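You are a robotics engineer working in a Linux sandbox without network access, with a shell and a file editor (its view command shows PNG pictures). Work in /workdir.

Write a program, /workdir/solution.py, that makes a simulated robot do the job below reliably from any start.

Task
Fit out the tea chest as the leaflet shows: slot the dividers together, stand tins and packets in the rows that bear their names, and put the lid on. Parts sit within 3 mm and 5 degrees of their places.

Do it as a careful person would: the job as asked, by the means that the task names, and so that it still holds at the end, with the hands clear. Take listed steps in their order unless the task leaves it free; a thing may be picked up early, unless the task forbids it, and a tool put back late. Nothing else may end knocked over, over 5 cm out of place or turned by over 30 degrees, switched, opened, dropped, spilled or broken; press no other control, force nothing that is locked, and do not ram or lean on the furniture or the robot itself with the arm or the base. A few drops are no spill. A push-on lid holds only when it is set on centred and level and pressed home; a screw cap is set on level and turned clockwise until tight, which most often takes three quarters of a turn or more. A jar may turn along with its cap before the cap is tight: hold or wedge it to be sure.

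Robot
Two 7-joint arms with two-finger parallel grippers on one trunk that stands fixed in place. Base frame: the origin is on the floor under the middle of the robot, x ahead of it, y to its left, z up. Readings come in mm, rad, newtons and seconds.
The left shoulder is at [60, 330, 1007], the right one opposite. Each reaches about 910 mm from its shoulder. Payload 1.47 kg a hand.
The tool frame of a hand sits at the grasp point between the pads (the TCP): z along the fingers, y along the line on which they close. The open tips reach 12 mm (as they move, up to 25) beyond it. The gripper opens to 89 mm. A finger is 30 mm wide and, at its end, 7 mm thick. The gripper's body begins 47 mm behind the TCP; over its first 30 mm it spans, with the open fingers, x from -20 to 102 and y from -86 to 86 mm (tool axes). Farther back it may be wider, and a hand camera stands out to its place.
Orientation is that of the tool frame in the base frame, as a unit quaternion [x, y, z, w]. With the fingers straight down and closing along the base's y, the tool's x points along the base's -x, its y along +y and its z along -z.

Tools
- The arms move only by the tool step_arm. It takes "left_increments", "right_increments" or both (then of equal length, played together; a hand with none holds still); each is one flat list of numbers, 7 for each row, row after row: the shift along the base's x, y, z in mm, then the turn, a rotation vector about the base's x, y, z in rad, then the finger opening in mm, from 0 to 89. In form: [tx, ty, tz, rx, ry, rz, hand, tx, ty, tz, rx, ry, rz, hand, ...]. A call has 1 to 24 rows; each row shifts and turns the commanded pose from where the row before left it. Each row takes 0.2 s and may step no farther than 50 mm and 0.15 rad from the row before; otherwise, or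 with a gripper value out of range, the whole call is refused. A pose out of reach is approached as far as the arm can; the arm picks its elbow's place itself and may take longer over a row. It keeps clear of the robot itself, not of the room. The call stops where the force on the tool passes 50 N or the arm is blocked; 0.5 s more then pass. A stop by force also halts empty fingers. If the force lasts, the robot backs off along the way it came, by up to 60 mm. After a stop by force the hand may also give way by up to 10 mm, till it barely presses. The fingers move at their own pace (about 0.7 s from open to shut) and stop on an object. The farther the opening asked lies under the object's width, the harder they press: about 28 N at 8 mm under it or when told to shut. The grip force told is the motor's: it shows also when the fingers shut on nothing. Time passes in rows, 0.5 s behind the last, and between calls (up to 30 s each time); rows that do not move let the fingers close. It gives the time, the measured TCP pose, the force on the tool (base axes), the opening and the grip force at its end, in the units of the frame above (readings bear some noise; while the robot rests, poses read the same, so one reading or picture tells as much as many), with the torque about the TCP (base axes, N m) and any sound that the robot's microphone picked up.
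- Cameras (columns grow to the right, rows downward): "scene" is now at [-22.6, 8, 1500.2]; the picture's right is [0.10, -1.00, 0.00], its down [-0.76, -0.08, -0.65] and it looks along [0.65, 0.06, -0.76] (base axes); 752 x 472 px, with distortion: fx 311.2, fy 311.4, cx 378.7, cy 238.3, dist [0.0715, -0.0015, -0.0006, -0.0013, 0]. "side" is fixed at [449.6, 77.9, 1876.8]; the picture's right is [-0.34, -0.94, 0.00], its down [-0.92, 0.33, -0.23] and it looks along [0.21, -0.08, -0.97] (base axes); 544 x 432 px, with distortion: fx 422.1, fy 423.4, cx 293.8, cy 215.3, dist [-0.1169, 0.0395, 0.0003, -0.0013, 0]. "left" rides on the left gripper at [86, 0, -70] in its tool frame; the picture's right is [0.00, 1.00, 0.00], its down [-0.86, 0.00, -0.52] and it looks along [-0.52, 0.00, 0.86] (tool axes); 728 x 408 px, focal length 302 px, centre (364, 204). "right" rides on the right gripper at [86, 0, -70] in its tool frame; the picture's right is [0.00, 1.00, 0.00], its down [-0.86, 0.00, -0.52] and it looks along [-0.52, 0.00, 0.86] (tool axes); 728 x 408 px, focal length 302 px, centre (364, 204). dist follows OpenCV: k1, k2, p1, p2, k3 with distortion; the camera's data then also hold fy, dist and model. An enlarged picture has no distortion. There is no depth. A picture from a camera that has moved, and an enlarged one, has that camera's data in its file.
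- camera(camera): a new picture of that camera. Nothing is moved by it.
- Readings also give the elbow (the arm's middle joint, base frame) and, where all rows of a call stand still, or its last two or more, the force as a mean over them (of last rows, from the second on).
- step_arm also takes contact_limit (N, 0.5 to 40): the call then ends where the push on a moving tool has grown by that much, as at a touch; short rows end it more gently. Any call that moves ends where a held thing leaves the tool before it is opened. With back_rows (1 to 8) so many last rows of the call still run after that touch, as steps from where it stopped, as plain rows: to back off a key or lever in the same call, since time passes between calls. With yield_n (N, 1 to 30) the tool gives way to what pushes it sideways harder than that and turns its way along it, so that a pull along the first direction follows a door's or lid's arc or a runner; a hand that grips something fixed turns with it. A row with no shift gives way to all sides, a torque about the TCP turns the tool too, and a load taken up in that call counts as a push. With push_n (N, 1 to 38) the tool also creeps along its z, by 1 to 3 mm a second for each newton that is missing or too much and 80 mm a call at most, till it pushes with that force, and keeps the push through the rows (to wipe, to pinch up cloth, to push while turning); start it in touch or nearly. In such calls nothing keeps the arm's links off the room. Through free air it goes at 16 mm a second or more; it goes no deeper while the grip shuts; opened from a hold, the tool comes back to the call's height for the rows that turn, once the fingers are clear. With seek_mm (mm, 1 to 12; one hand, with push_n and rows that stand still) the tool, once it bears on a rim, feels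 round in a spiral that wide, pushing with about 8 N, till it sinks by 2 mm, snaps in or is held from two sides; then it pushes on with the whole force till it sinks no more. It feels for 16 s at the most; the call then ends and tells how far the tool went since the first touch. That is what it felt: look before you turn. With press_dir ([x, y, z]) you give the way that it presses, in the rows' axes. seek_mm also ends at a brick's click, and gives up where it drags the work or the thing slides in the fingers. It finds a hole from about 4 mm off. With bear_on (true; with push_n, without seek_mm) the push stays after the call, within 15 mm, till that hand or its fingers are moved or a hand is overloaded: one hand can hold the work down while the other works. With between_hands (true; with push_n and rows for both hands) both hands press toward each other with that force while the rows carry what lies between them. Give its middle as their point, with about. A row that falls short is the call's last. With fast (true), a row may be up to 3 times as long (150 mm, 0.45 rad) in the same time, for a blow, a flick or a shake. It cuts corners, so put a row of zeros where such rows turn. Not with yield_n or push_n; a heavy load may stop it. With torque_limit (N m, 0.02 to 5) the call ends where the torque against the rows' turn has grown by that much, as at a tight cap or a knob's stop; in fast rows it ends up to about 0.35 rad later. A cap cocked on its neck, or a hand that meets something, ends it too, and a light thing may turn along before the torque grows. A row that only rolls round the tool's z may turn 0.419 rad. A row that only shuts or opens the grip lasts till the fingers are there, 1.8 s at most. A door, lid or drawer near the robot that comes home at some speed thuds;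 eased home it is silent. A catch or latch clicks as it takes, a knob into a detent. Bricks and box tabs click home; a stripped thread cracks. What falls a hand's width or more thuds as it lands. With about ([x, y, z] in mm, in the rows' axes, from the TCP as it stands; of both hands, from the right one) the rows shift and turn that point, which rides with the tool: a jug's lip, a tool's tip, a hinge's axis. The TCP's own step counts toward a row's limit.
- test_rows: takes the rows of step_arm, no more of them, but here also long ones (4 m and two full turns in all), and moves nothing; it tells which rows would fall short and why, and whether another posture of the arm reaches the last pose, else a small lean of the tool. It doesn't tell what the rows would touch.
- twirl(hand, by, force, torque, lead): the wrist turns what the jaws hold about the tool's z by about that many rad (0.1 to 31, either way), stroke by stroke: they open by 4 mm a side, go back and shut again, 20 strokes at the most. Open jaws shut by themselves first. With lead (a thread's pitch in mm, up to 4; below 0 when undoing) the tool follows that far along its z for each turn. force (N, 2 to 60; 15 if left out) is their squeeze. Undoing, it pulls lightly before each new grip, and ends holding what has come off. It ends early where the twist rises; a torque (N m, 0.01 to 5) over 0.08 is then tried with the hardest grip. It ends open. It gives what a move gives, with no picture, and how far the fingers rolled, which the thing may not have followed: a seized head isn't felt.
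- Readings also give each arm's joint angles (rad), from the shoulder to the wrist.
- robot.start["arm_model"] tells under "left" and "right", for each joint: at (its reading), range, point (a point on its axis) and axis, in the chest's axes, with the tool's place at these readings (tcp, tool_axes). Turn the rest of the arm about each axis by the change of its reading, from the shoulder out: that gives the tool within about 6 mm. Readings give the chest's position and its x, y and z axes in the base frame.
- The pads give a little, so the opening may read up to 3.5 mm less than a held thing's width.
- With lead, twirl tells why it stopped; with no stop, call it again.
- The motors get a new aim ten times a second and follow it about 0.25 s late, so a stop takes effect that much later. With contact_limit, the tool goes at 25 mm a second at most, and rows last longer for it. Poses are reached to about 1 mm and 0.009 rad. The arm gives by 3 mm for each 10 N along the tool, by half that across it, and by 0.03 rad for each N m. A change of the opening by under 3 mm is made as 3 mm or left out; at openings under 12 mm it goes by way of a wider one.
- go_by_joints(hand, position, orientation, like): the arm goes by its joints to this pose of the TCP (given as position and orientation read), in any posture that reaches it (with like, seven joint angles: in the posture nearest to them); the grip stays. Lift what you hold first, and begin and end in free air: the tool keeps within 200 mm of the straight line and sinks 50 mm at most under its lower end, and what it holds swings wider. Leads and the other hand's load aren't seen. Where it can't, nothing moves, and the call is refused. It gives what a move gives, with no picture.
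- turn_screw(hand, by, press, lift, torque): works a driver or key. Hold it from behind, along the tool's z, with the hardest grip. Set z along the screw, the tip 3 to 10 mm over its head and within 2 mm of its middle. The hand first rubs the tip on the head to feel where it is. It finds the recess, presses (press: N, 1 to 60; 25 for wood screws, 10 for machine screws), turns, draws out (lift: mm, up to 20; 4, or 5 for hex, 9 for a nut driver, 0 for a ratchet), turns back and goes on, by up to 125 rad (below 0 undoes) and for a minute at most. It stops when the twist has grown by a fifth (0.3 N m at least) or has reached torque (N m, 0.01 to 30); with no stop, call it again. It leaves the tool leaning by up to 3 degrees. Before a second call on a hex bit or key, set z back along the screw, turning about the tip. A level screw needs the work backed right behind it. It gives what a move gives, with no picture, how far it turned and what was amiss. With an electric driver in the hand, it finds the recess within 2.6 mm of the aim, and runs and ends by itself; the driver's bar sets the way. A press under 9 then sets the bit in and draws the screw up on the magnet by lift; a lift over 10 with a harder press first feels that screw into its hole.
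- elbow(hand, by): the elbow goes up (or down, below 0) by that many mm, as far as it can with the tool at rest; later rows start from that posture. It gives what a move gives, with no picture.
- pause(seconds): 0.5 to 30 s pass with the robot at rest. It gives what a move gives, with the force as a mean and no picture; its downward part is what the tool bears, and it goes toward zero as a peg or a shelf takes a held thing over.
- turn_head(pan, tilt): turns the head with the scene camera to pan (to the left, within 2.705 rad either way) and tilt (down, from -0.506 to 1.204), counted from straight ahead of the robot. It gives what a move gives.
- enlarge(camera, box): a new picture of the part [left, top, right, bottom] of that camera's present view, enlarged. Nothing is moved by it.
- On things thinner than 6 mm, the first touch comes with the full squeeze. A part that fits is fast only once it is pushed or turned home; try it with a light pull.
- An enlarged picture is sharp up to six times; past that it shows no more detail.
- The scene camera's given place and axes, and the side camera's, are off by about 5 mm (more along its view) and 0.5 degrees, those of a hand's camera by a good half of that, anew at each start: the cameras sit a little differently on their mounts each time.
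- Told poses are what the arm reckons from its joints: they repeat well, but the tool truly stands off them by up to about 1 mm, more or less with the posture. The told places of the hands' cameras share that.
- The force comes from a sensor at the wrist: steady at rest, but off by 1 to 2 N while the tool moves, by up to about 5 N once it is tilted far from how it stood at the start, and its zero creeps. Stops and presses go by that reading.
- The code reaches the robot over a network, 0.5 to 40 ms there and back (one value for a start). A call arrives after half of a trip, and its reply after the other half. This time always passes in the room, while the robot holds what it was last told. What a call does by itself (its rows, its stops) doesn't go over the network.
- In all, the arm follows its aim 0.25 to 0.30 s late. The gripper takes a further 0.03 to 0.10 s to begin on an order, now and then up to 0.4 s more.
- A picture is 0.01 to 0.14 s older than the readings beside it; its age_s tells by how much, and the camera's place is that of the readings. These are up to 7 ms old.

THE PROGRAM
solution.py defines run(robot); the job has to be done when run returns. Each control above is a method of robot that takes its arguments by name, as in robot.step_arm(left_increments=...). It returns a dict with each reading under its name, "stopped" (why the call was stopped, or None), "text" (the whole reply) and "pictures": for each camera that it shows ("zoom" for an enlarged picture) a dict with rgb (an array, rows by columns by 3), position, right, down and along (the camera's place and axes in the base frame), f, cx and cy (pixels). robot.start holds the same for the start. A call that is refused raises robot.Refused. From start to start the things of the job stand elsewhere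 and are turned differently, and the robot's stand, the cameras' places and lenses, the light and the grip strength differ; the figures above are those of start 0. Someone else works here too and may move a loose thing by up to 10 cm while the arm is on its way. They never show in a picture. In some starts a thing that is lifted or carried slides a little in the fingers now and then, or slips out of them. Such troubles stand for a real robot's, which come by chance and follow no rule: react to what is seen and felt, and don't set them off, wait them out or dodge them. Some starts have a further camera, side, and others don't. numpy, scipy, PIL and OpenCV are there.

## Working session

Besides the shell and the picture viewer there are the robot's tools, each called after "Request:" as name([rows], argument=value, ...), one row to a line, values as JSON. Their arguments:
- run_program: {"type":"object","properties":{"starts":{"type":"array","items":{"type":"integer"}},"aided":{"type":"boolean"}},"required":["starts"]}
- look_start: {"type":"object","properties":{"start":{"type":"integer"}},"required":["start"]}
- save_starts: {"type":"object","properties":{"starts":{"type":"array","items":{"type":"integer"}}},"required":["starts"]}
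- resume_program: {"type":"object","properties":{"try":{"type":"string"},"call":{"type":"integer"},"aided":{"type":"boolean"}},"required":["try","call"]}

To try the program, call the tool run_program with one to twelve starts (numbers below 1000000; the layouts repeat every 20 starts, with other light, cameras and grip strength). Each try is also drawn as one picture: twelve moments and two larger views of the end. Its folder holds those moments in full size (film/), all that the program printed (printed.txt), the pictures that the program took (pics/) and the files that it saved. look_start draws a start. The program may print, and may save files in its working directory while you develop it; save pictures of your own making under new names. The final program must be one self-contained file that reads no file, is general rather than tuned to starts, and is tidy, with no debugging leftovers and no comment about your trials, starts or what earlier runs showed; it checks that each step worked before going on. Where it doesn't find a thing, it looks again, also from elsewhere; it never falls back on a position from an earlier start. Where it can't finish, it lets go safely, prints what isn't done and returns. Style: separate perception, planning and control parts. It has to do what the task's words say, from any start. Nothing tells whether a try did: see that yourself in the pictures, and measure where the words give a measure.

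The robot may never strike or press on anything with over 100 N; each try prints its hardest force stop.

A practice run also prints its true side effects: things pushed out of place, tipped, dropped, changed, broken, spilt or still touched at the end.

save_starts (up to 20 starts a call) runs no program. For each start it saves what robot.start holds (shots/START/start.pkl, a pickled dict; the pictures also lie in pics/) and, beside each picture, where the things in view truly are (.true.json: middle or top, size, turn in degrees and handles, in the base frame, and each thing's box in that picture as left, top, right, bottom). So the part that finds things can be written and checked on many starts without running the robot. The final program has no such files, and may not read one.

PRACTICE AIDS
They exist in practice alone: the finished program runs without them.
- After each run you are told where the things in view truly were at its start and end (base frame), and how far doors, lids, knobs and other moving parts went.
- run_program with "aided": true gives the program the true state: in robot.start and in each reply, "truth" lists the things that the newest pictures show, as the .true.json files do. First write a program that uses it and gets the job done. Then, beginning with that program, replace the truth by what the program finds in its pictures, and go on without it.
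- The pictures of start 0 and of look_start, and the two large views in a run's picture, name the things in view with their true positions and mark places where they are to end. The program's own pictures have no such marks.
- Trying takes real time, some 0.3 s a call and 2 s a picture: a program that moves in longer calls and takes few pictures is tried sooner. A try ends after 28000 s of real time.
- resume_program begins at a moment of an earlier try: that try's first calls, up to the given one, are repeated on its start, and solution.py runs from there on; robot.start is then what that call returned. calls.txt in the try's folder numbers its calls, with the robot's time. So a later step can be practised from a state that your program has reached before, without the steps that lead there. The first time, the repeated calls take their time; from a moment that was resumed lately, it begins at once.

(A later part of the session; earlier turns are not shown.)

```bash
cd /workdir && ls && wc -l src/*.py && cat src/50_planning.py
```

```text
dev
ev
mk
mkd
nt
pics
rs
runs
shots
sm
solution.py
src
src_bak1
src_bak2
src_bak3
start0
tr
v
    14 src/00_head.py
    84 src/10_geometry.py
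   246 src/20_shapes.py
   358 src/30_vision.py
   466 src/40_world.py
   404 src/50_planning.py
   200 src/60_control.py
   162 src/65_lookout.py
   266 src/70_skills.py
   170 src/80_job.py
  2370 total

# ======================================================================================
# Planning: places, reach, grasps and ways
# ======================================================================================

REACH = 640.0                   # the longest span from shoulder to wrist that is planned for
ELBOW_ROOM = 470.0              # how far to either side a wrist may go
HAUL = 100.0                    # the height over the table at which both hands carry a divider
DOWN = np.diag([1.0, -1.0, -1.0])


class Place:
    """Where the leaflet puts a part, in the chest's frame."""

    def __init__(self, shape, position, yaw=0.0):
        self.shape, self.local = shape, level_pose(position, yaw)
        self.attempts = 0

    def goals(self, chest):
        """The poses that fill the place, each with what it costs: words should face the front."""
        step = 180 if self.shape not in GOODS else 15 if self.shape.is_round else 90
        return [(self.pose(chest) @ level_pose((0, 0, 0), degrees * DEG),
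                 40.0 * (self.shape in GOODS and degrees != 0)) for degrees in range(0, 360, step)]

    def pose(self, chest):
        return chest.pose @ self.local

    def nearest_goal(self, chest, pose):
        return min((goal for goal, _ in self.goals(chest)), key=lambda goal: length(pose.turn_to(goal)))

    def misfit(self, chest, thing):
        """How far a thing is from this place, as a share of what is allowed."""
        face_front = self.shape in GOODS and self.attempts < 3
        goal = self.pose(chest) if face_front else self.nearest_goal(chest, thing.pose)
        any_turn = self.shape.is_round and not face_front
        turned = angle(goal.z, thing.pose.z) if any_turn else length(goal.turn_to(thing.pose))
        return max(length(thing.pose.p - goal.p) / 3, turned / (5 * DEG))


def leaflet(rows):
    """The places in the order in which they are filled."""
    middle = FLOOR + LONG.half[2]
    places = [Place(LONG, (x, 0, middle), np.pi / 2) for x in (-CELL / 2, CELL / 2)]
    places += [Place(SHORT, (0, y, middle)) for y in (-CELL, 0, CELL)]
    places += [Place(shape, (x, ROWS[rows.index(shape)], FLOOR + shape.half[2]))
               for shape in GOODS for x in (CELL, 0, -CELL)]
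    return places + [Place(LID, (0, 0, LEDGE))]


def tool_axes(azimuth, lean=0.0, roll=0.0):
    """Fingers down, camera toward an azimuth; leant toward that, then rolled about it (degrees)."""
    return turn(azimuth * DEG * Z) @ turn(roll * DEG * X) @ turn(-lean * DEG * Y) @ DOWN


def bearing(side, tool):
    return heading(tool.p - SHOULDER[side])


def swing_and_azimuth(tool, near):
    """A tool's tilt as a rotation vector, and the azimuth of its camera nearest to a given one."""
    swing = unit(np.cross(-Z, tool.z)) * angle(-Z, tool.z)
    return swing, near + (heading(turn(-swing) @ tool.x) - near + np.pi) % (2 * np.pi) - np.pi


def in_reach(side, tool):
    offset = tool.p - SHOULDER[side]
    along = offset @ tool.z
    span = np.hypot(along - FLANGE, length(offset - along * tool.z) - 76)
    if span > REACH or abs(tool.p[1] - FLANGE * tool.z[1]) > ELBOW_ROOM:
        return False
    ahead = bearing(side, tool)
    swing, azimuth = swing_and_azimuth(tool, ahead)
    return length(swing) < 56 * DEG and abs(azimuth - ahead) < 150 * DEG


def between(side, start, end, pace, azimuth=None):
    """Poses from start to end, at most a pace apart; the wrist turns within its range."""
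    swing_a, azimuth_a = swing_and_azimuth(start, bearing(side, start) if azimuth is None else azimuth)
    swing_b, azimuth_b = swing_and_azimuth(end, bearing(side, end))
    turning = np.hypot(length(swing_b - swing_a), azimuth_b - azimuth_a)
    count = int(np.ceil(max(length(end.p - start.p) / pace, turning / min(0.13, pace / 100), 1e-3)))
    return [Pose(start.p + share * (end.p - start.p), turn(swing_a + share * (swing_b - swing_a))
                 @ turn((azimuth_a + share * (azimuth_b - azimuth_a)) * Z) @ DOWN)
            for share in np.arange(1, count + 1) / count]


@functools.lru_cache(maxsize=None)
def hand_points(opening):
    return np.concatenate([box_surface(box, 7 if box[1, 2] > -20 else 18)[0]
                           for box in hand_blocks(opening)])


def clearance(points, things, table):
    """The least distance from some points to the table and these things."""
    least = points[:, 2].min() - table
    for thing in things:
        corners = thing.corners
        near = ((points > corners.min(0) - 15) & (points < corners.max(0) + 15)).all(1)
        if near.any():
            least = min(least, thing.distance(points[near]).min())
    return least


class Grasp:
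    """A way to hold a thing: the tool in the thing's frame as it closes, and once it holds it."""

    def __init__(self, closing, width, gaps, cost, holding=None):
        self.closing, self.width, self.cost = closing, width, cost
        self.openings = [round(width + gap) for gap in gaps]
        self.holding = holding or closing


def tool_at(tip, axes, opening):
    return Pose(np.asarray(tip) - fingertip(opening) * axes[:, 2], axes)


@functools.lru_cache(maxsize=None)
def goods_grasps(shape):
    """Across the top, with the fingers' lowest corners above the dividers once it is in its cell."""
    width, lowest = 2 * shape.half[0], 2 * LONG.half[2] + 2.5 - shape.half[2]
    grasps = []
    for azimuth in range(-180, 180, 15 if shape.is_round else 90):
        for lean in range(-54, 55, 3):
            axes = tool_axes(azimuth, lean)
            uphill = axes[:, 0] * np.sign(lean)
            tip = lowest * Z + 15 * uphill[2] * Z + min(abs(lean) / 3, 5) * uphill * (1, 1, 0)
            cost = abs(lean - 6) + 8 * (lean < 0) + abs(azimuth) / 6
            grasps.append(Grasp(tool_at(tip, axes, width), width, (17, 11, 6), cost))
    return grasps


@functools.lru_cache(maxsize=None)
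def divider_grasps(shape):
    """A pinch at the middle of the upper edge. Rolled, it tips the divider in its holders."""
    top, thickness = shape.half[2], 2 * shape.half[1]
    grasps = []
    for azimuth, lean, roll in itertools.product((0, 180), (15, 10, 0, 25), range(-40, 41, 2)):
        axes, depth = tool_axes(azimuth, lean, roll), 12 - min(abs(roll) / 10, 3)
        facing_sign = np.sign(axes[1, 2]) or 1.0
        tipped = turn(facing_sign * min(abs(roll), 11) * DEG * X)
        foot = np.array([0, 0.6 * facing_sign * (roll != 0), -top])
        near = foot + tipped @ (0, -facing_sign * thickness / 2, 2 * top - depth)
        far = foot + tipped @ (0, facing_sign * thickness / 2, 2 * top)
        tip = near + axes[:, 1] * ((far - near) @ axes[:, 1]) / 2
        holding = tool_at((0, 0, top - depth), tool_axes(azimuth, lean), thickness)
        cost = abs(roll) + abs(lean - 14) / 2
        grasps.append(Grasp(tool_at(tip, axes, thickness), thickness, (16, 12, 8), cost, holding))
    return grasps


@functools.lru_cache(maxsize=None)
def lid_grasps(_):
    """By the head of the knob."""
    width = 2 * KNOB[1]
    return [Grasp(tool_at((KNOB[0] - 12) * Z, tool_axes(azimuth, lean), width), width, (27,), abs(lean - 10))
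            for azimuth in range(-180, 180, 30) for lean in range(-20, 31, 5)]


def grasps_of(shape):
    return (goods_grasps if shape in GOODS else divider_grasps if shape in DIVIDERS else lid_grasps)(shape)


def all_round_grasps(thing):
    """Across any two opposite faces of a tin or packet, however it lies."""
    shape = thing.shape
    sides = [turn(azimuth * DEG * Z) for azimuth in range(0, 360, 20 if shape.is_round else 90)]
    ends = [turn(side * np.pi / 2 * X) for side in (-1, 1)]
    for frame, lean in itertools.product(sides + ends, range(0, 360, 9)):
        axes, by_ends = frame @ tool_axes(0, lean), abs(frame[2, 1]) > 0.5
        width = 2 * shape.half[2 if by_ends else 0]
        _, slant, pointing = (thing.pose.R @ axes)[2]
        for depth in (8, -2, -10) if pointing < -0.55 else ():
            # On a tin's round side the pads have to cover a part of the line where it is widest.
            if by_ends or not shape.is_round or (5 - depth) * abs(np.tan(lean * DEG)) < 12:
                cost = 40 * (1 + pointing) + 60 * abs(slant) + 8 - depth
                yield Grasp(tool_at(depth * axes[:, 2], axes, width), width, (17, 11, 6), cost)


@functools.lru_cache(maxsize=None)
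def edge_grasps(shape):
    """Across the width of a divider that lies flat, with room for the other hand at its middle."""
    half_length, half_thickness, half_width = shape.half
    pinches = np.concatenate([grasp.holding(hand_points(22)) for grasp in divider_grasps(shape) if grasp.cost < 1])
    grasps = []
    for x, face, azimuth, lean in itertools.product((-110, -85, -52, 52, 85, 110), (-1, 1), (0, 180), range(-40, 41, 8)):
        frame = turn(face * np.pi / 2 * X)
        for roll, depth in itertools.product((0, -8, 8, -16, 16, -24, 24), (-0.9, 3, 7, 11)):
            axes = tool_axes(azimuth, lean, roll)
            corner, side = 15 * np.sign(axes[2, 0].round(3)) * axes[:, 0], half_width * abs(axes[2, 1])
            tool = tool_at(frame @ (corner + (x, 0, side - half_thickness - depth)), frame @ axes, 2 * half_width)
            if abs(x) < half_length - 8 and 2 * side < depth + 3:
                grasps.append(Grasp(tool, 2 * half_width, (16, 10), 2 * abs(lean) + 3 * abs(roll) - 3 * depth))
    near = pinches[pinches[:, 2] < 110]
    return [grasp for grasp in grasps if block_distance(hand_blocks(44), grasp.closing.local(near)).min() > 4]


class Transfer:
    """A planned move of a thing: which arm, how it holds it, and where it takes it."""

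    def __init__(self, thing, side, grasp, opening, goal, cost):
        self.thing, self.side, self.grasp, self.opening = thing, side, grasp, opening
        self.goal, self.cost = goal, cost
        self.place = None               # the place that the goal fills, if any

    @property
    def tool(self):
        return self.thing.pose @ self.grasp.closing

    @property
    def vantage(self):
        """From where the hand looks at the thing before it is taken."""
        return hover_over(self.thing, self.tool, self.opening)


class Haul(Transfer):
    """A move of a divider between both shut hands. The clamp gives their poses in its frame."""

    def __init__(self, thing, clamp, goal):
        super().__init__(thing, "left", Grasp(clamp["left"], 0, (), 0), 60, goal, 0)
        self.clamp = clamp

    @property
    def vantage(self):
        return Pose(self.thing.pose.p + (-80, 0, 110), tool_axes(0, 35))


def hover_over(thing, tool, opening):
    """The tool raised, and drawn back as it points, till the fingers are over the thing."""
    way = unit(Z - (thing.shape in DIVIDERS) * tool.z * 3)
    lowest = tool(hand_points(opening))[:, 2].min()
    return tool + way * (thing.corners[:, 2].max() + 8 - lowest) / way[2]


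def free_opening(world, thing, side, grasp):
    """The widest opening with which the hand gets round a thing untouched, or None."""
    tool, others = thing.pose @ grasp.closing, world.besides(thing)
    fixed = [other for other in others if other.seated or other.shape is CHEST]
    if any(clearance(tool(hand_points(round(grasp.width) + gap)), fixed, -np.inf) < 2 for gap in (0, 5)):
        return None                     # the finger tips reach farther as they close
    for opening in grasp.openings:
        hover = hover_over(thing, tool, opening)
        poses = [tool.toward(hover, share) for share in (0, 0.5, 1)]
        if in_reach(side, hover) and all(
                clearance(pose(hand_points(opening)), others, world.table) > 2 for pose in poses):
            return opening
    return None


def wrist_turn(side, tool):
    """How far the hand's camera is turned from the way the arm points."""
    ahead = bearing(side, tool)
    return abs(swing_and_azimuth(tool, ahead)[1] - ahead)


def plan_transfer(world, thing, grasps, goals_for, sides=tuple(SIDES)):
    """The best way to bring a thing to a goal, or None. goals_for(side, grasp) lists (pose, cost)."""
    options = []
    for grasp, side in itertools.product(grasps, sides):
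        tool = thing.pose @ grasp.closing
        if in_reach(side, tool):
            cost = grasp.cost + 2 * wrist_turn(side, tool)
            cost += 20 * (side != ("right" if thing.shape in GOODS else "left"))
            cost += 15 * sum(length(tool.p - miss.p) < 8 and length(tool.turn_to(miss)) < 10 * DEG
                             for miss in world.misses)
            options += [(cost + extra, side, grasp, goal) for goal, extra in goals_for(side, grasp)]
    openings, others = {}, world.besides(thing)
    for cost, side, grasp, goal in sorted(options, key=lambda option: option[0]):
        tool = goal @ grasp.holding
        if openings.get((side, grasp), 0) is None or not (in_reach(side, tool) and in_reach(side, tool + 60 * Z)):
            continue
        if (side, grasp) not in openings:
            openings[side, grasp] = free_opening(world, thing, side, grasp)
        if openings[side, grasp] and clearance(tool(hand_points(grasp.openings[-1])), others, world.table) > 1.5:
            return Transfer(thing, side, grasp, openings[side, grasp], goal, cost)
    return None


def plan_placing(world, things, places, sides=tuple(SIDES)):
    """The best transfer of one of these things to one of these places, or None."""
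    plans = []
    for thing, place in itertools.product(things, places):
        if thing.shape is not place.shape or thing.pose.z[2] < (0.8 if thing.shape in GOODS else 0.55):
            continue
        loose = [other for other in world.besides(thing) if other.shape in KIT and not other.seated]
        if clearance(place.pose(world.chest)(thing.shape.core), loose, -np.inf) < 10:
            continue
        goals = [(goal, cost + 2 * length(thing.pose.turn_to(goal))) for goal, cost in place.goals(world.chest)]
        plan = plan_transfer(world, thing, grasps_of(thing.shape), lambda *_: goals, sides)
        if plan:
            plan.place = place
            plans.append(plan)
    return min(plans, key=lambda plan: plan.cost + length(plan.thing.pose.p - plan.goal.p) / 30, default=None)


def plan_righting(world, thing):
    """Set a tin or packet on a free spot: upright, or else lying with its top toward the arm."""
    others = [other for other in world.besides(thing) if other.shape is not HOLDER]
    rooms = [(min(other.distance(home.pose.p[None])[0] for other in others), home.pose.p)
             for home in world.homes if home.shape in GOODS]
    spots = sorted(((p[0] / 20 - min(room, 70), *p[:2]) for room, p in rooms if room > 40))[:4]

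    def goals_for(side, grasp):
        tool = grasp.holding
        first = Z if abs(tool.y[2]) < 0.5 else X
        for up in (sign * axis for sign in (-1, 1) for axis in (first, np.cross(tool.y, first))):
            if up[2] < -0.5 or up @ tool.z > -0.58:
                continue
            for azimuth, (spot_cost, x, y) in itertools.product(range(-120, 121, 30), spots):
                R = turn(azimuth * DEG * Z) @ axes_from(up, tool.x).T
                height = thing.shape.half[2 if up[2] > 0.5 else 0]
                goal = Pose((x, y, world.table + height), R)
                cost = 40 * (1 + up @ tool.z) + abs(azimuth) / 15 + spot_cost / 3
                if up[2] > 0.5:
                    yield goal, cost
                elif length(goal.p - thing.pose.p) > 30:
                    yield goal, cost + 150 + 60 * angle(goal.z, (SHOULDER[side] - goal.p) * (1, 1, 0))

    return plan_transfer(world, thing, all_round_grasps(thing), goals_for)


def plan_handing_over(world, thing):
    """Take a fallen divider by its edges and hold it aslant, its top edge toward the other hand."""
    meeting = world.chest.pose.p + (-70, 0, 135)

    def goals_for(side, grasp):
        for yaw, half_turn in itertools.product((0, -25, 25), (0, np.pi)):
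            goal = Pose(meeting, turn(yaw * DEG * Z) @ turn(SIDES[side] * np.pi / 4 * X) @ turn(half_turn * Z))
            yield goal, abs(yaw) / 3 + 8 * wrist_turn(side, goal @ grasp.holding)

    return plan_transfer(world, thing, edge_grasps(thing.shape), goals_for)


def clamping_pose(world, thing, side):
    """Where a shut hand stands just off its own end of a fallen divider, in that one's frame; or None."""
    out = thing.pose.x * np.copysign(1, thing.pose.x[1] * SIDES[side])
    frame = Pose(thing.pose.p + (thing.shape.half[0] + 18) * out, axes_from(np.cross(out, np.cross(Z, out)), out))
    across = frame.local(thing.pose.p + thing.pose.z) - frame.local(thing.pose.p)
    options = itertools.product((7, 4, 1, -1), (0, -4, 4, -8, 8), (0, 6, 12), range(-40, 41, 3))
    for depth, aside, lean, roll in sorted(options, key=lambda o: abs(o[3]) / 3 + o[2] + abs(o[1]) - 2 * o[0]):
        axes = tool_axes(0, lean, roll)
        tool = frame @ tool_at(aside * across + depth * axes[:, 2], axes, 0)
        poses = [tool.toward(hover_over(thing, tool, 0), share) for share in (0, 0.5, 1)]
        if in_reach(side, tool) and in_reach(side, tool + HAUL * Z) and all(
                clearance(pose(hand_points(0)), world.besides(thing), world.table) > 0.6 for pose in poses):
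            return thing.pose.inverse() @ tool
    return None


def plan_hauling(world, thing):
    """Carry a divider between both hands on to the lid, where one hand can take it by its edges."""
    clamp = {side: clamping_pose(world, thing, side) for side in SIDES}
    lids = [lid for lid in world.of_kind(LID) if not world.astray(lid)]
    if not lids or not all(clamp.values()):
        return None
    along = np.copysign(1, thing.pose.x[1]) * Y
    level = thing.pose.turned(unit(np.cross(thing.pose.x, along)) * angle(thing.pose.x, along)).R
    flat = axes_from(np.copysign(1, level[0, 2]) * X, along)
    spots = [lids[0].pose((x, y, LID.half[2])) for x in range(-80, 81, 20) for y in range(-110, 111, 20)]
    for R, spot in itertools.product((flat, level), sorted(spots, key=length)):
        goal = Pose(spot + (rest_height(thing.shape, R) + 1) * Z, R)
        tools = {side: goal @ tool for side, tool in clamp.items()}
        points = np.concatenate([goal(thing.shape.points), *(tool(hand_points(0)) for tool in tools.values())])
        if length(goal.p - thing.pose.p) > 50 and all(in_reach(*pair) for pair in tools.items()) and clearance(
                points + 8 * Z, world.besides(thing), world.table) > 0:
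            return Haul(thing, clamp, goal)
    return None


def plan_rescue(world, thing):
    """A transfer after which a thing that can't go to its place at once is better placed for it."""
    if thing.shape in GOODS:
        return plan_righting(world, thing)
    if thing.shape in DIVIDERS:
        return plan_handing_over(world, thing) or plan_hauling(world, thing)
    poses = [home.pose.turned(yaw * Z) for home in world.homes if home.shape is LID for yaw in (0, np.pi)]
    goals = [(pose, 20 * length(thing.pose.turn_to(pose))) for pose in poses
             if clearance(pose(LID.points), world.besides(thing), -np.inf) > 3]
    return plan_transfer(world, thing, lid_grasps(LID), lambda *_: goals)


def plan_making_room(world, thing):
    """Set aside a tin or packet in the chest that alone keeps the hand from a fallen thing."""
    for other in [t for t in world.besides(thing) if t.shape in GOODS and world.in_chest(t)]:
        without = copy.copy(world)
        without.forget(other)
        if length(other.pose.p - thing.pose.p) < 2 * CELL and plan_rescue(without, thing):
            return plan_righting(world, other)
    return None


def way_over(side, start, end, points, things, table, margin):
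    """Corners of a way up, across and down that keeps points of the tool frame clear.

    A long way also passes over any tin or packet that has been moved since it was seen.
    """
    lowest = min(start.p[2], end.p[2])
    if length((end.p - start.p)[:2]) > 40:
        table += max(2 * shape.half[2] for shape in GOODS) - 3
    for height in np.arange(lowest, lowest + 240, 4):
        corners = [pose + max(height - pose.p[2], 0) * Z for pose in (start, end)]
        poses = [corners[0], *between(side, *corners, 14)[:-1]]
        if all(clearance(pose(points), things, table) > margin for pose in poses):
            break
    return [*corners, end]
```

```bash
cd /workdir && cat src/80_job.py
```

```text
# ======================================================================================
# The job
# ======================================================================================

# The share of the allowed error up to which a part is left be, by the attempts at its place.
GOOD_ENOUGH = (0.65, 0.72, 0.8, 0.9, 1.0)
MOST_STEPS = 100
MOST_TROUBLES = 10              # in a row
MOST_DETOURS = 6                # before things that stand ready go ahead of fallen ones


class Job:
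    def __init__(self, robot):
        self.rig = Rig(robot)
        self.lookout = Lookout(self.rig)
        self.world = self.hands = None
        self.places = []
        self.detours = 0                # how often a thing was set down on its way
        self.in_doubt = []              # the things at which a step has not come to its end

    def occupant(self, place):
        allowed = GOOD_ENOUGH[min(place.attempts, len(GOOD_ENOUGH) - 1)]
        return next((thing for thing in self.world.of_kind(place.shape)
                     if not thing.held and place.misfit(self.world.chest, thing) < allowed), None)

    def due_places(self):
        """The open places of the leaflet's first unfinished step."""
        places = [place for place in self.places if not self.occupant(place)]
        return [place for place in places
                if place.shape is places[0].shape or {place.shape, places[0].shape} <= set(GOODS)]

    def loose_things(self):
        """The things that the due places are waiting for."""
        placed, wanted = [self.occupant(place) for place in self.places], [p.shape for p in self.due_places()]
        return [thing for thing in self.world.things if thing.shape in wanted and thing not in placed]

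    def note_seated(self):
        for place in self.places:
            thing = self.occupant(place)
            if thing and thing.shape in DIVIDERS:
                thing.pose, thing.seated = place.nearest_goal(self.world.chest, thing.pose), True

    def begin(self):
        for arm in self.rig.arms.values():
            arm.swing(arm.home)
        self.lookout.begin()
        self.world, self.hands = self.lookout.world, Hands(self.rig, self.lookout)
        self.places = leaflet(self.world.rows)
        self.lookout.survey(first=True)
        self.world.note_layout()

    def clear_hands(self):
        """Empty the hands and take them out of the way. Dividers can't go back into their holders."""
        for arm in sorted(self.rig.arms.values(), key=lambda arm: bool(arm.load)):
            if arm.load:
                origin, arm.origin = arm.origin, None
                self.hands.put_down(arm, None if arm.load.shape in DIVIDERS else origin)
            self.hands.park(arm)

    def step_back(self):
        self.clear_hands()
        while self.in_doubt:
            self.world.forget(self.in_doubt.pop())
        self.lookout.survey()

    def transfers(self):
        """Plans, or None for each that fails: first for what lies in the chest or on other things.

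        The rest goes in the leaflet's order, but a fallen thing that is hemmed in waits for more room.
        """
        world, places = self.world, self.due_places()
        loose = sorted(self.loose_things(), key=lambda thing: -thing.pose.p[2])
        ready = [thing for thing in loose if not world.astray(thing)]
        urgent = [thing for thing in loose if world.in_chest(thing) or thing.pose.p[2] > world.table + 34]
        rest = [thing for thing in loose if thing not in urgent]

        def plan_for(thing):
            if thing.shape is LID:
                return plan_rescue(world, thing) or plan_placing(world, [thing], places)
            return plan_placing(world, [thing], places) or plan_rescue(world, thing)

        yield from map(plan_for, urgent)
        yield from (plan_making_room(world, thing) for thing in urgent if self.detours < 2 * MOST_DETOURS)
        for shape, own in itertools.groupby(places, lambda place: place.shape):
            yield from (plan_placing(world, ready, [place]) for place in own)
            if self.detours < MOST_DETOURS:
                yield from (plan_for(thing) for thing in rest if thing.shape is shape)
        yield from map(plan_for, rest)

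    def next_transfer(self):
        plan = next(filter(None, self.transfers()), None)
        if not plan:
            self.in_doubt = self.loose_things()
            raise Trouble(f"no {self.due_places()[0].shape.name} is at hand")
        return plan

    def advance(self):
        """Choose a thing, make sure of it from near by, and move it."""
        for tries_left in (3, 2, 1, 0):
            plan = self.next_transfer()
            self.in_doubt, was_loose = [plan.thing], plan.thing in self.loose_things()
            fits = self.hands.approach(plan)
            if was_loose and plan.thing not in self.loose_things():
                break
            if fits or not tries_left:
                self.world.misses.append(plan.tool)     # it counts as one till the move has worked
                self.carry_out(plan)
                self.world.misses.pop()
                break
        self.in_doubt = []

    def carry_out(self, plan):
        if isinstance(plan, Haul):
            self.hands.haul(plan)
            self.step_back()
            return
        thing, arm = plan.thing, self.hands.take(plan)
        if thing.shape in DIVIDERS:
            self.hands.draw_out(arm)
            if not plan.place:
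                plan = self.hands.hand_over(arm, plan.goal, self.due_places())
        if plan.place:
            skill = (self.hands.stand if thing.shape in GOODS else
                     self.hands.slot_in if thing.shape in DIVIDERS else self.hands.cover)
            skill(self.rig.arms[plan.side], plan.place, plan.goal)
            plan.place.attempts += 1
        else:
            self.detours += 1
            self.hands.put_down(arm, plan.goal)
            thing.pose = plan.goal
            self.lookout.look_at(arm, thing)
            self.hands.park(arm)

    def work(self):
        """Step by step, with a look at everything after each trouble and before the lid goes on."""
        self.begin()
        surveyed, troubled, troubles = True, False, 0
        for _ in range(MOST_STEPS):
            self.note_seated()
            due = self.due_places()
            if not (due or troubled) or troubles >= MOST_TROUBLES:
                break
            try:
                if troubled or (due[0].shape is LID and not surveyed):
                    self.step_back()
                    surveyed, troubled = True, False
                else:
                    surveyed = False
                    self.advance()
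                    troubles = 0
            except Trouble as trouble:
                print(f"Looking again: {trouble}.")
                troubled, troubles = True, troubles + 1
        with contextlib.suppress(Trouble):
            self.clear_hands()          # what can't go back is set down where it is by the next call
        self.clear_hands()


def run(robot):
    job = Job(robot)
    try:
        job.work()
    except Trouble as trouble:
        print(f"Stopped: {trouble}.")
    left = [place.shape.name for place in job.places if not job.occupant(place)]
    if job.places and not left:
        print("The tea chest is fitted out.")
    else:
        print(f"Not in place: {', '.join(left) or 'any of the parts'}.")
```

```bash
cd /workdir && cat src/40_world.py
```

```text
# ======================================================================================
# Perception II: finding the parts and keeping track of them
# ======================================================================================

SEEN = 0.5                      # the least score at which a thing counts as seen
WELL_SEEN = 0.66                # below this, a better pose may lie near by


def rest_height(shape, attitude):
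    return -(shape.corners @ attitude[2]).min()


@functools.lru_cache(maxsize=None)
def attitudes(shape, any_way_up):
    """The turns in which a tin or packet is looked for."""
    spins = [turn(spin * DEG * Z) for spin in range(0, 1 if shape.is_round else 90, 18)]
    tilts = np.linspace(0, np.pi, 9) if any_way_up else [0]
    return [turn(yaw * Z) @ turn(tilt * X) @ spin for tilt in tilts for spin in spins
            for yaw in np.linspace(0, 2 * np.pi, 1 + int(17 * np.sin(tilt)), endpoint=False)]


def flips(shape):
    """The turns that stand a part on another face and leave its outline much the same."""
    is_packet = shape in GOODS and not shape.is_round
    quarters = [side * np.pi / 2 * axis for side in (-1, 1) for axis in (X, Y) if is_packet]
    return [Pose(R=turn(vector)) for vector in (np.pi * X, *quarters)]


def new_lines(view, z, known):
    """The long straight edges of a picture that no known thing explains, were they all at one height."""
    edges = view.project(np.concatenate([
        t.pose(t.shape.points[facing(t.shape, t.pose.local(view.pose.p))]) for t in known]))
    for (a, b), ends in zip(view.lines, view.on_plane(view.lines, z)):
        size, (du, dv) = length(ends[1] - ends[0]), unit(b - a)
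        if size > 38:
            along, across = ((edges - (a + b) / 2) @ [[du, -dv], [dv, du]]).T
            if ((abs(along) < length(b - a) / 2) & (abs(across) < 1.3)).sum() < size / 8:
                yield ends


def lines_in_space(views, table, known, count=90):
    """The new straight edges over the table that the views agree on best."""
    depths = [view.depth_map([thing.solid for thing in known]) for view in views]
    heights = table + np.array([ends for ends in itertools.product(range(-12, 100, 3), repeat=2) if np.ptp(ends) < 42])
    shares, found = np.linspace(0.05, 0.95, 7)[:, None], []
    for view in views:
        for line in new_lines(view, table + 20, known):
            ends = view.on_plane(view.project(line), heights[:, :, None])
            along = ends[:, 1:] - ends[:, :1]
            points = ends[:, :1] + shares * along
            matched, shown = sum(
                other.edge_match(depth, other.pose.local(points), along @ other.pose.R, True, 1.5)
                for other, depth in zip(views, depths))
            score = matched / (shown + 10) * (abs(unit(along)[:, 0, 2]) < 0.45)
            best = score.argmax()
            if heights[best].mean() > table + 1:
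                found.append((score[best], ends[best]))
    return [ends for _, ends in sorted(found, key=lambda pair: -pair[0])[:count]]


def poses_along(shape, lines, rolls, floors):
    """Poses, rolled by so many degrees, that lay an edge of the shape along one of the lines."""
    found, box = [], np.minimum(shape.corners, shape.half)
    for (a, b), k in itertools.product(lines, (0, 1)):
        along, play = unit(b - a), shape.half[k] - length(b - a) / 2
        if play < -4:
            continue
        slides = np.outer(np.linspace(-play, play, int(abs(play) / 3) + 2), along)
        frame = axes_from(np.cross(along, np.cross(Z, along)), along) @ turn(-k * np.pi / 2 * Z)
        for R in turn(np.outer(rolls, along) * DEG) @ frame:
            for offset in box[box[:, k] > 0] * (np.arange(3) != k):
                p = (a + b) / 2 - R @ offset + slides
                lowest = p[:, 2] - rest_height(shape, R)
                found += [(q, R) for q in p[(lowest > floors[0] - 3) & (lowest < floors[-1] + 3)]]
    return found


def colour_spots(views, shape, floors, known):
    """Likely middles of a tin or packet: where the views show its colour, and no known one explains it."""
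    votes, points = [], []
    for view in views:
        width, height = view.size
        taken = np.isfinite(view.depth_map([t.solid for t in known if t.shape in GOODS]))
        free = np.float32(view.mask(shape.colour) & ~taken[:height, :width])
        step = max(2, int(6 * view.f / length(view.on_plane(view.size / 2, floors[0]) - view.pose.p)))
        dense = cv2.blur(free, (6 * step, 6 * step))
        pixels = np.argwhere(dense[::step, ::step] > 0.35)[:, ::-1] * step + 0.5
        points += [view.on_plane(pixels, floor + shape.half[2]) for floor in floors]
        votes.append(dense)
    points = np.concatenate(points)
    share, count = np.zeros((2, len(points)))
    for view, dense in zip(views, votes):
        pixels, eye = view.project(points), view.pose.p
        shown = view.inside(pixels) & (ray_entry(eye, points - eye, view.robot_solids) > 1)
        share[shown] += dense[tuple(pixels[shown].astype(int).T[::-1])]
        count += shown
    return points, share / (count + 0.3)


def best_apart(p, scores, count, apart, R=None):
    """The indices of the best places, no two of them nearer than a distance unless turned otherwise."""
    chosen, left = [], np.argsort(-scores)
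    while len(left) and len(chosen) < count:
        chosen.append(left[0])
        differs = np.linalg.norm(p[left] - p[left[0]], axis=1) > apart
        left = left[differs if R is None else differs | (R[left, :, 2] @ R[left[0], :, 2] < 0.7)]
    return chosen


def find_chest(view):
    """The chest, from the four colour strips in a line on its front wall; or None."""
    strips = []
    for colour in (shape.colour for shape in GOODS):
        count, labels = cv2.connectedComponents(np.uint8(view.mask(colour)))
        for label in range(1, count):
            pixels = np.argwhere(labels == label)[:, ::-1] + 0.5
            if len(pixels) >= 12:
                thin, wide = np.sqrt(np.linalg.eigvalsh(np.cov(pixels.T)) + 0.05)
                if wide > 3 * thin and wide > 3:
                    strips.append((colour, pixels.mean(0), wide * np.sqrt(12)))
    lines = set()
    for (colour, a, size), (other, b, _), (_, c, _) in itertools.permutations(strips, 3):
        if colour != other and 0.9 < length(b - a) / size < 1.7:
            for apart in (2, 3):
                if length(a + apart * (b - a) - c) < 0.2 * size:
                    lines |= {(tuple(a), tuple(c), apart), (tuple(c), tuple(a), apart)}
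    found = [chest_at_strips(view, *line) for line in sorted(lines)]
    chest, score = max(found, key=lambda result: result[1], default=(None, 0))
    return chest if score > SEEN else None


def chest_at_strips(view, first, later, apart):
    """The best chest for two strips that lie so many rows apart, and its score."""
    eye = view.pose.p
    a, b = view.on_plane(np.array([first, later]), eye[2] - 1) - eye
    a, b = eye + np.array([a, b]) * apart * CELL / length(b - a)
    R = turn((heading(a - b) - np.pi / 2) * Z)
    scorer, results = Scorer([view], CHEST, []), []
    for row in ROWS[:len(ROWS) - apart]:
        chest = Thing(CHEST, Pose(a - R @ (STRIP[0], row, RIM), R))
        guess = Guess(chest, (2, 2, 12), (0, 0, 1), axes_from(a - eye, X))
        guess.sigma[3:] = 0.5 * DEG
        search(scorer, guess, draws=300)
        results.append((chest, scorer.of(chest.pose)))
    chest, score = max(results, key=lambda result: result[1])
    return Thing(CHEST, level_pose(chest.pose.p, heading(chest.pose.x))), score


def word_turn(view, thing):
    """By how much to turn a tin's or packet's frame so that the word on top runs along -y.

    Gives None where the word can't be read.
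    """
    top = thing.pose @ Pose(thing.shape.half[2] * Z)
    ticks = np.linspace(18, -18, 73)
    x, y = np.meshgrid(ticks, ticks, indexing="ij")
    pixels = view.project(top(np.stack([x, y, 0 * x], -1)))
    if not view.inside(pixels).all() or angle(top.z, view.pose.p - top.p) > 60 * DEG:
        return None
    face = view.sample(view.image, pixels)
    ink = np.linalg.norm(face - cv2.medianBlur(np.uint8(face), 25), axis=2) * (np.hypot(x, y) < 17.5)
    word = np.zeros((60, 260), np.uint8)
    cv2.putText(word, thing.shape.name.split()[0].upper(), (8, 50), cv2.FONT_HERSHEY_SIMPLEX, 1.8, 255, 8)
    left, upper, width, height = cv2.boundingRect(word)
    word = word[upper:upper + height, left:left + width]
    ink = np.minimum(ink, 0.75 * np.percentile(ink, 97))
    inked = np.argwhere(ink > 0.6 * ink.max()) - 36.0
    spread, directions = np.linalg.eigh(inked.T @ inked / len(inked))
    size = np.clip(np.rint(np.sqrt(spread[::-1]) * (3.5, 3.3)), 4, 72).astype(int)
    word = np.float32(cv2.resize(word, tuple(size), interpolation=cv2.INTER_AREA))

    def upright(degrees):
        return cv2.warpAffine(np.float32(ink), cv2.getRotationMatrix2D((36, 36), degrees, 1), (73, 73))

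    # Level, a line of capitals has its sharpest top and bottom.
    slants = np.degrees(np.arctan2(*directions[:, 1])) + np.arange(-8, 8.1, 0.5)
    slant = max(slants, key=lambda degrees: (np.diff(upright(degrees).sum(1)) ** 2).sum())
    matches = {degrees: cv2.matchTemplate(upright(degrees), word, cv2.TM_CCOEFF_NORMED).max()
               for degrees in (slant, slant + 180)}
    degrees = max(matches, key=matches.get)
    if matches[degrees] < 0.4:
        return None
    return -DEG * (degrees if thing.shape.is_round else 90 * round(degrees / 90))


class World:
    """What is known of the chest and the parts round it."""

    def __init__(self, chest):
        self.chest, self.things, self.rows = chest, [chest], None
        self.table = chest.pose.p[2]
        self.homes = []                 # the things as they stood at first
        self.misses = []                # tool poses at which a grasp has failed

    def besides(self, thing):
        return [other for other in self.things if other is not thing]

    def of_kind(self, shape):
        return [thing for thing in self.things if thing.shape is shape]

    def missing(self):
        return [shape for shape, count in KIT.items() for _ in range(count - len(self.of_kind(shape)))]

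    def in_chest(self, thing):
        return bool((abs(self.chest.pose.local(thing.pose.p)[:2]) < OUTER).all()) and not thing.held

    def astray(self, thing):
        """Whether a thing is anywhere but upright on the table."""
        return self.in_chest(thing) or not self.level(thing)

    def uncovered(self):
        return any(not self.astray(lid) for lid in self.of_kind(LID))

    def forget(self, thing):
        self.things = self.besides(thing)

    def score(self, views, thing):
        return Scorer(views, thing.shape, self.besides(thing)).of(thing.pose)

    def shows(self, views, thing):
        """The share of a thing's edge points that these views can show, summed over them."""
        scorer = Scorer(views, thing.shape, self.besides(thing))
        return scorer.sums(thing.pose.p[None], thing.pose.R[None], 1.0)[1, 0] / min(300, len(thing.shape.points))

    def sight_chest(self, view, calibrated=True):
        """Where one view alone sees the chest, or None."""
        seen, others = Thing(CHEST, self.chest.pose), self.besides(self.chest)
        scorer, found = Scorer([view], CHEST, others), {}

        def try_out(guess, draws):
            search(scorer, guess, draws=draws)
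            fit([view], [guess], others + [seen])
            found[seen.pose] = scorer.of(seen.pose)

        for spread in (2.5,) if calibrated else (20, 10):
            try_out(Guess(seen, (spread, spread, min(spread, 10)), (0, 0, spread / 9)), int(300 * spread))
        first = max(found, key=found.get)
        sight = first.p - view.pose.p
        # The chest's many parallel edges match in part at slightly wrong distances as well.
        for share in () if calibrated else np.linspace(-0.03, 0.03, 8):
            seen.pose = first + share * sight
            try_out(Guess(seen, (1.5, 1.5, length(sight) / 300), 0.6, axes_from(sight, X)), 500)
        return max(found, key=found.get) if max(found.values()) >= SEEN else None

    def register(self, view, seen):
        """Move a view's camera so that the chest, which it sees at some pose, is where it belongs."""
        view.move_to(self.chest.pose @ seen.inverse() @ view.pose)

    def calibrate(self, views):
        """Place the chest on the table and correct the cameras' mounts. Gives the views used."""
        self.chest.pose.p[2] = self.table
        seen = {view: self.sight_chest(view, calibrated=False) for view in views}
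        used = [view for view in views if seen[view]]
        if not used:
            return []
        weights = [length(seen[view].p - view.pose.p) ** -2 for view in used]
        p, x = np.average([(seen[view].p, seen[view].x) for view in used], 0, weights)
        self.chest.pose = level_pose((*p[:2], self.table), heading(x))
        mounts = {view.mount: [other for other in used if other.mount is view.mount] for view in used}
        for mount, own in mounts.items():
            for view in own:
                self.register(view, seen[view])
            shared = np.mean([view.slack.value for view in own], 0)
            mount.set(mount.value + shared)
            for view in own:
                view.slack.value, view.slack.sigma = view.slack.value - shared, Slack(0.35, 0.04).sigma
        fit(used, [Guess(self.chest, (20, 20, 0.05), (0, 0, 3))], [self.chest], list(mounts),
            (1.5, 1.5, 1.2, 1, 0.8, 0.6, 0.6))
        for mount, own in mounts.items():
            self.balance(mount, own)
        return [view for view in used if self.score([view], self.chest) >= SEEN]

    def balance(self, mount, views):
        """Undo a camera's colour cast, by the board round the chest."""
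        outline = rectangle(*np.add(OUTER, 14))
        ring = np.concatenate([np.linspace(a, b, 30) for a, b in zip(outline, np.roll(outline, 1, 0))])
        points, seen = self.chest.pose(np.column_stack([ring, np.zeros(len(ring))])), []
        for view in views:
            pixels, eye = view.project(points), view.pose.p
            clear = ray_entry(eye, points - eye, [self.chest.solid] + view.robot_solids) > 1
            seen += list(view.sample(view.image, pixels[None])[0, clear & view.inside(pixels)] + 1)
        if len(seen) > 20:
            tint = np.median([colour / colour[1] for colour in seen], 0)
            mount.gains = np.float32(np.clip(BOARD_TINT / tint, 0.75, 1.3))

    def align(self, views):
        """Shift each of these views a little, so that it agrees with the known things."""
        for view in views:
            view.slack = Slack(1.5, 0.2)
        fit(views, [Guess(thing, 0.01, 0.01) for thing in self.things if thing.shape is not HOLDER],
            self.things, windows=(3, 2.5, 2, 1.5, 1, 0.7))
        for view in views:
            view.fix()

    def read_rows(self, view):
        """Which goods each row is marked for."""
        along = np.linspace(-0.8, 0.8, 9) * STRIP[1]
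        pixels = view.project(self.chest.pose([[(STRIP[0], y + d, RIM) for d in along] for y in ROWS]))
        share = {shape: view.sample(np.float32(view.mask(shape.colour)), pixels).mean(1) for shape in GOODS}
        self.rows = max(itertools.permutations(GOODS),
                        key=lambda order: sum(share[shape][i] for i, shape in enumerate(order)))

    def floor_under(self, thing):
        if thing.shape in KIT and self.in_chest(thing):
            return self.chest.pose.p[2] + (LEDGE if thing.shape is LID else FLOOR)
        return self.table

    def level(self, thing):
        """Set a thing that nearly stands on the table or in the chest exactly so. Tells if it does."""
        pose, z = thing.pose, self.floor_under(thing) + rest_height(thing.shape, np.eye(3))
        if abs(pose.p[2] - z) > 2.5 or (1 - pose.z[2] ** 2) * thing.shape.radius ** 2 > 4 or pose.z[2] < 0:
            return False
        thing.pose = level_pose((*pose.p[:2], z), heading(pose.x))
        return True

    def resting_guess(self, thing, shift, turning):
        """A guess for a thing that is not held: level things only slide and turn."""
        if thing.shape in DIVIDERS and self.in_chest(thing) and thing.pose.z[2] > 0.98:
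            return Guess(thing, (0.4, 0.6, shift), (2, turning, 0.3), thing.pose.R)
        if not self.level(thing):
            return self.free_guess(thing, shift, turning)
        if thing.shape is LID and self.in_chest(thing):
            return Guess(thing, shift, 0.7)
        return Guess(thing, (shift, shift, 0.3), (0, 0, 0 if thing.shape.is_round else turning))

    @staticmethod
    def free_guess(thing, shift, turning):
        own = (10 if thing.shape in DIVIDERS else turning, turning, 0 if thing.shape.is_round else turning)
        return Guess(thing, shift, own, thing.pose.R)

    def chest_guess(self, shift, turning, without=None):
        contents = [t for t in self.besides(without) if t.shape in KIT and self.in_chest(t)]
        guess = Guess(self.chest, (shift, shift, 0.5), (0, 0, turning), riders=contents)
        guess.prior = guess.prior + (self.table - guess.prior.p[2]) * Z
        guess.value[2] = self.chest.pose.p[2] - self.table
        return guess

    def track(self, views, guess, anchored=False, least=SEEN):
        """Find a thing near its known pose; where it is not seen the pose stays as it was.

        Anchored, the chest is fitted along with it, so the two agree closely.
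        """
        thing = guess.thing
        scorer = Scorer(views, thing.shape, self.besides(thing))
        parts = {part: Scorer(views, part.shape, self.besides(part)) for part in guess.riders if part.seated}
        guesses = [guess, self.chest_guess(1, 0.2, thing)] if anchored else [guess]
        unknowns = guesses + [view.slack for view in views]
        things = self.things + [thing] * (thing not in self.things)
        before = [unknown.value for unknown in unknowns]
        best, best_score = before, 0.0
        for searching in (False, True):
            if searching:
                search(scorer, guess, draws=600 if thing.shape in GOODS else 1500)
            fit(views, guesses, things)
            if thing.shape in DIVIDERS and slide_along(scorer, guess):
                fit(views, guesses, things)
            score = scorer.of(thing.pose, sum(own.counts(part.pose) for part, own in parts.items()))
            if score > best_score + 0.02:
                best, best_score = [unknown.value for unknown in unknowns], score
            for unknown, value in zip(unknowns, before):
                unknown.set(value)
        for unknown, value in zip(unknowns, best if best_score >= least else before):
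            unknown.set(value)
        return best_score

    def move_chest(self, pose):
        """Take the chest, with what stands in it, to be at another pose."""
        self.chest_guess(0, 0).set(np.r_[(pose.p - self.chest.pose.p)[:2], 0, 0, 0, self.chest.pose.turn_to(pose)[2]])

    def track_chest(self, views):
        """Follow the chest, and with it what stands in it. Tells whether it was seen."""
        score = self.track(views, self.chest_guess(1.5, 0.5))
        if score < WELL_SEEN:
            score = max(score, self.track(views, self.chest_guess(7, 2.3), least=max(SEEN, score + 0.04)))
        return score >= SEEN

    def confirm(self, views, thing):
        """Check a thing against new views, and forget it if it has moved much or is gone."""
        known = thing.pose
        if self.shows(views, thing) < 0.2:
            return
        score = self.track(views, self.resting_guess(thing, 2, 1))
        moved = length(thing.pose.p - known.p)
        if score < SEEN or moved > 5:
            self.forget(thing)
        elif not self.level(thing) or (moved < 1.6 and length(known.turn_to(thing.pose)) < 2 * DEG):
            thing.pose = known

    def overlaps(self, thing):
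        """Whether a thing would take up the room of a known one."""
        depth = 3.5 if thing.shape in GOODS else 0.5
        return any((a.distance(b.pose(b.shape.core)) < -depth).mean() > 0.06
                   for other in self.besides(thing) if other.shape is not HOLDER
                   for a, b in ((other, thing), (thing, other)))

    def rests(self, thing):
        """Whether a thing touches the table or a known thing, rather than hanging in the air."""
        points = thing.pose(thing.shape.points)
        gaps = [other.distance(points).min() for other in self.besides(thing)]
        return min(points[:, 2].min() - self.table, *gaps) < 3.5

    def candidates(self, scorer, any_way_up):
        """Likely poses of a missing shape anywhere in a scorer's views."""
        views, shape = scorer.views, scorer.shape
        wanted = self.missing().count(shape)
        floors = self.table + np.arange(0, 57 if any_way_up else 1, 8)

        def best_of(found, count):
            if not found:
                return []
            p, R = map(np.array, zip(*found))
            best = [Pose(p[i], R[i]) for i in best_apart(p, scorer(p, R, 4.5, 120), 10 * count, 14, R)]
            return [pose for pose in best if shape in GOODS or not self.overlaps(Thing(shape, pose + 2 * Z))][:count]

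        if shape not in GOODS and any_way_up:
            rolls = range(-18, 19, 3) if shape is LID else range(0, 360, 15)
            lines = lines_in_space(views, self.table, self.things)
            return best_of(poses_along(shape, lines, rolls, floors), 2 * wanted + 3)
        if shape not in GOODS:
            top = self.table + rest_height(shape, np.eye(3)) + shape.half[2]
            lines = [line for view in views for line in new_lines(view, top, self.things)]
            return best_of(poses_along(shape, lines, [0], floors), 2 * wanted + 5)
        points, votes = colour_spots(views, shape, floors, self.things)
        poses = []
        for i in best_apart(points, votes, 2 * wanted + 1, 30):
            near = np.linalg.norm(points - points[i], axis=1) < 22
            spots = points[near][best_apart(points[near], votes[near], 80 if any_way_up else 40, 6 if any_way_up else 3)]
            poses += best_of(list(itertools.product(spots, attitudes(shape, any_way_up))), 1 + any_way_up)
        return poses

    def rate(self, scorer, pose, any_way_up):
        """Fit a new thing near a pose. Gives its score and the thing."""
        views, shape = scorer.views, scorer.shape
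        thing = Thing(shape, pose)
        guess = (self.free_guess if any_way_up else self.resting_guess)(
            thing, 4, 8 if shape in GOODS else 3 if any_way_up else 0.8)
        self.track(views, guess, least=0)
        in_view = np.any([view.inside(view.project(thing.pose(shape.points))) for view in views], 0).mean()
        return scorer.of(thing.pose) * (in_view > 0.7), thing

    def find(self, views, shape, any_way_up):
        """Add the missing things of a kind: those that stand upright on the table, or all."""
        if shape not in self.missing():
            return
        scorer = NewScorer(views, shape, self.things)
        rated = [self.rate(scorer, pose, free) for free in {False, any_way_up} for pose in self.candidates(scorer, free)]
        if any_way_up and rated and shape is not LID:
            p, scores = np.array([t.pose.p for _, t in rated]), np.array([score for score, _ in rated])
            for i in best_apart(p, scores, self.missing().count(shape) + 1, 30):
                rated += [self.rate(scorer, rated[i][1].pose @ flip, True)
                          for flip in (Pose(), *flips(shape)) if scores[i] > 0.3]
        for score, thing in sorted(rated, key=lambda pair: -pair[0]):
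            if score > SEEN and shape in self.missing() and self.rests(thing) and not self.overlaps(thing):
                if self.level(thing) and shape in GOODS:
                    # Till its word is read, it is taken to face as nearly as it can like the chest.
                    step, turned = (1 if shape.is_round else 90) * DEG, self.chest.pose.turn_to(thing.pose)[2]
                    thing.pose = thing.pose.turned(-step * round(turned / step) * Z)
                self.things.append(thing)

    def note_layout(self):
        """Remember where the parts stand at first, and add the blocks that hold the dividers."""
        self.homes = [Thing(t.shape, t.pose) for t in self.things if t.shape in KIT and not self.astray(t)]
        for home in [t for t in self.homes if t.shape in DIVIDERS]:
            x = home.shape.half[0] - 27
            self.things += [Thing(HOLDER, home.pose @ Pose((side * x, 0, -9))) for side in (-1, 1)]
```

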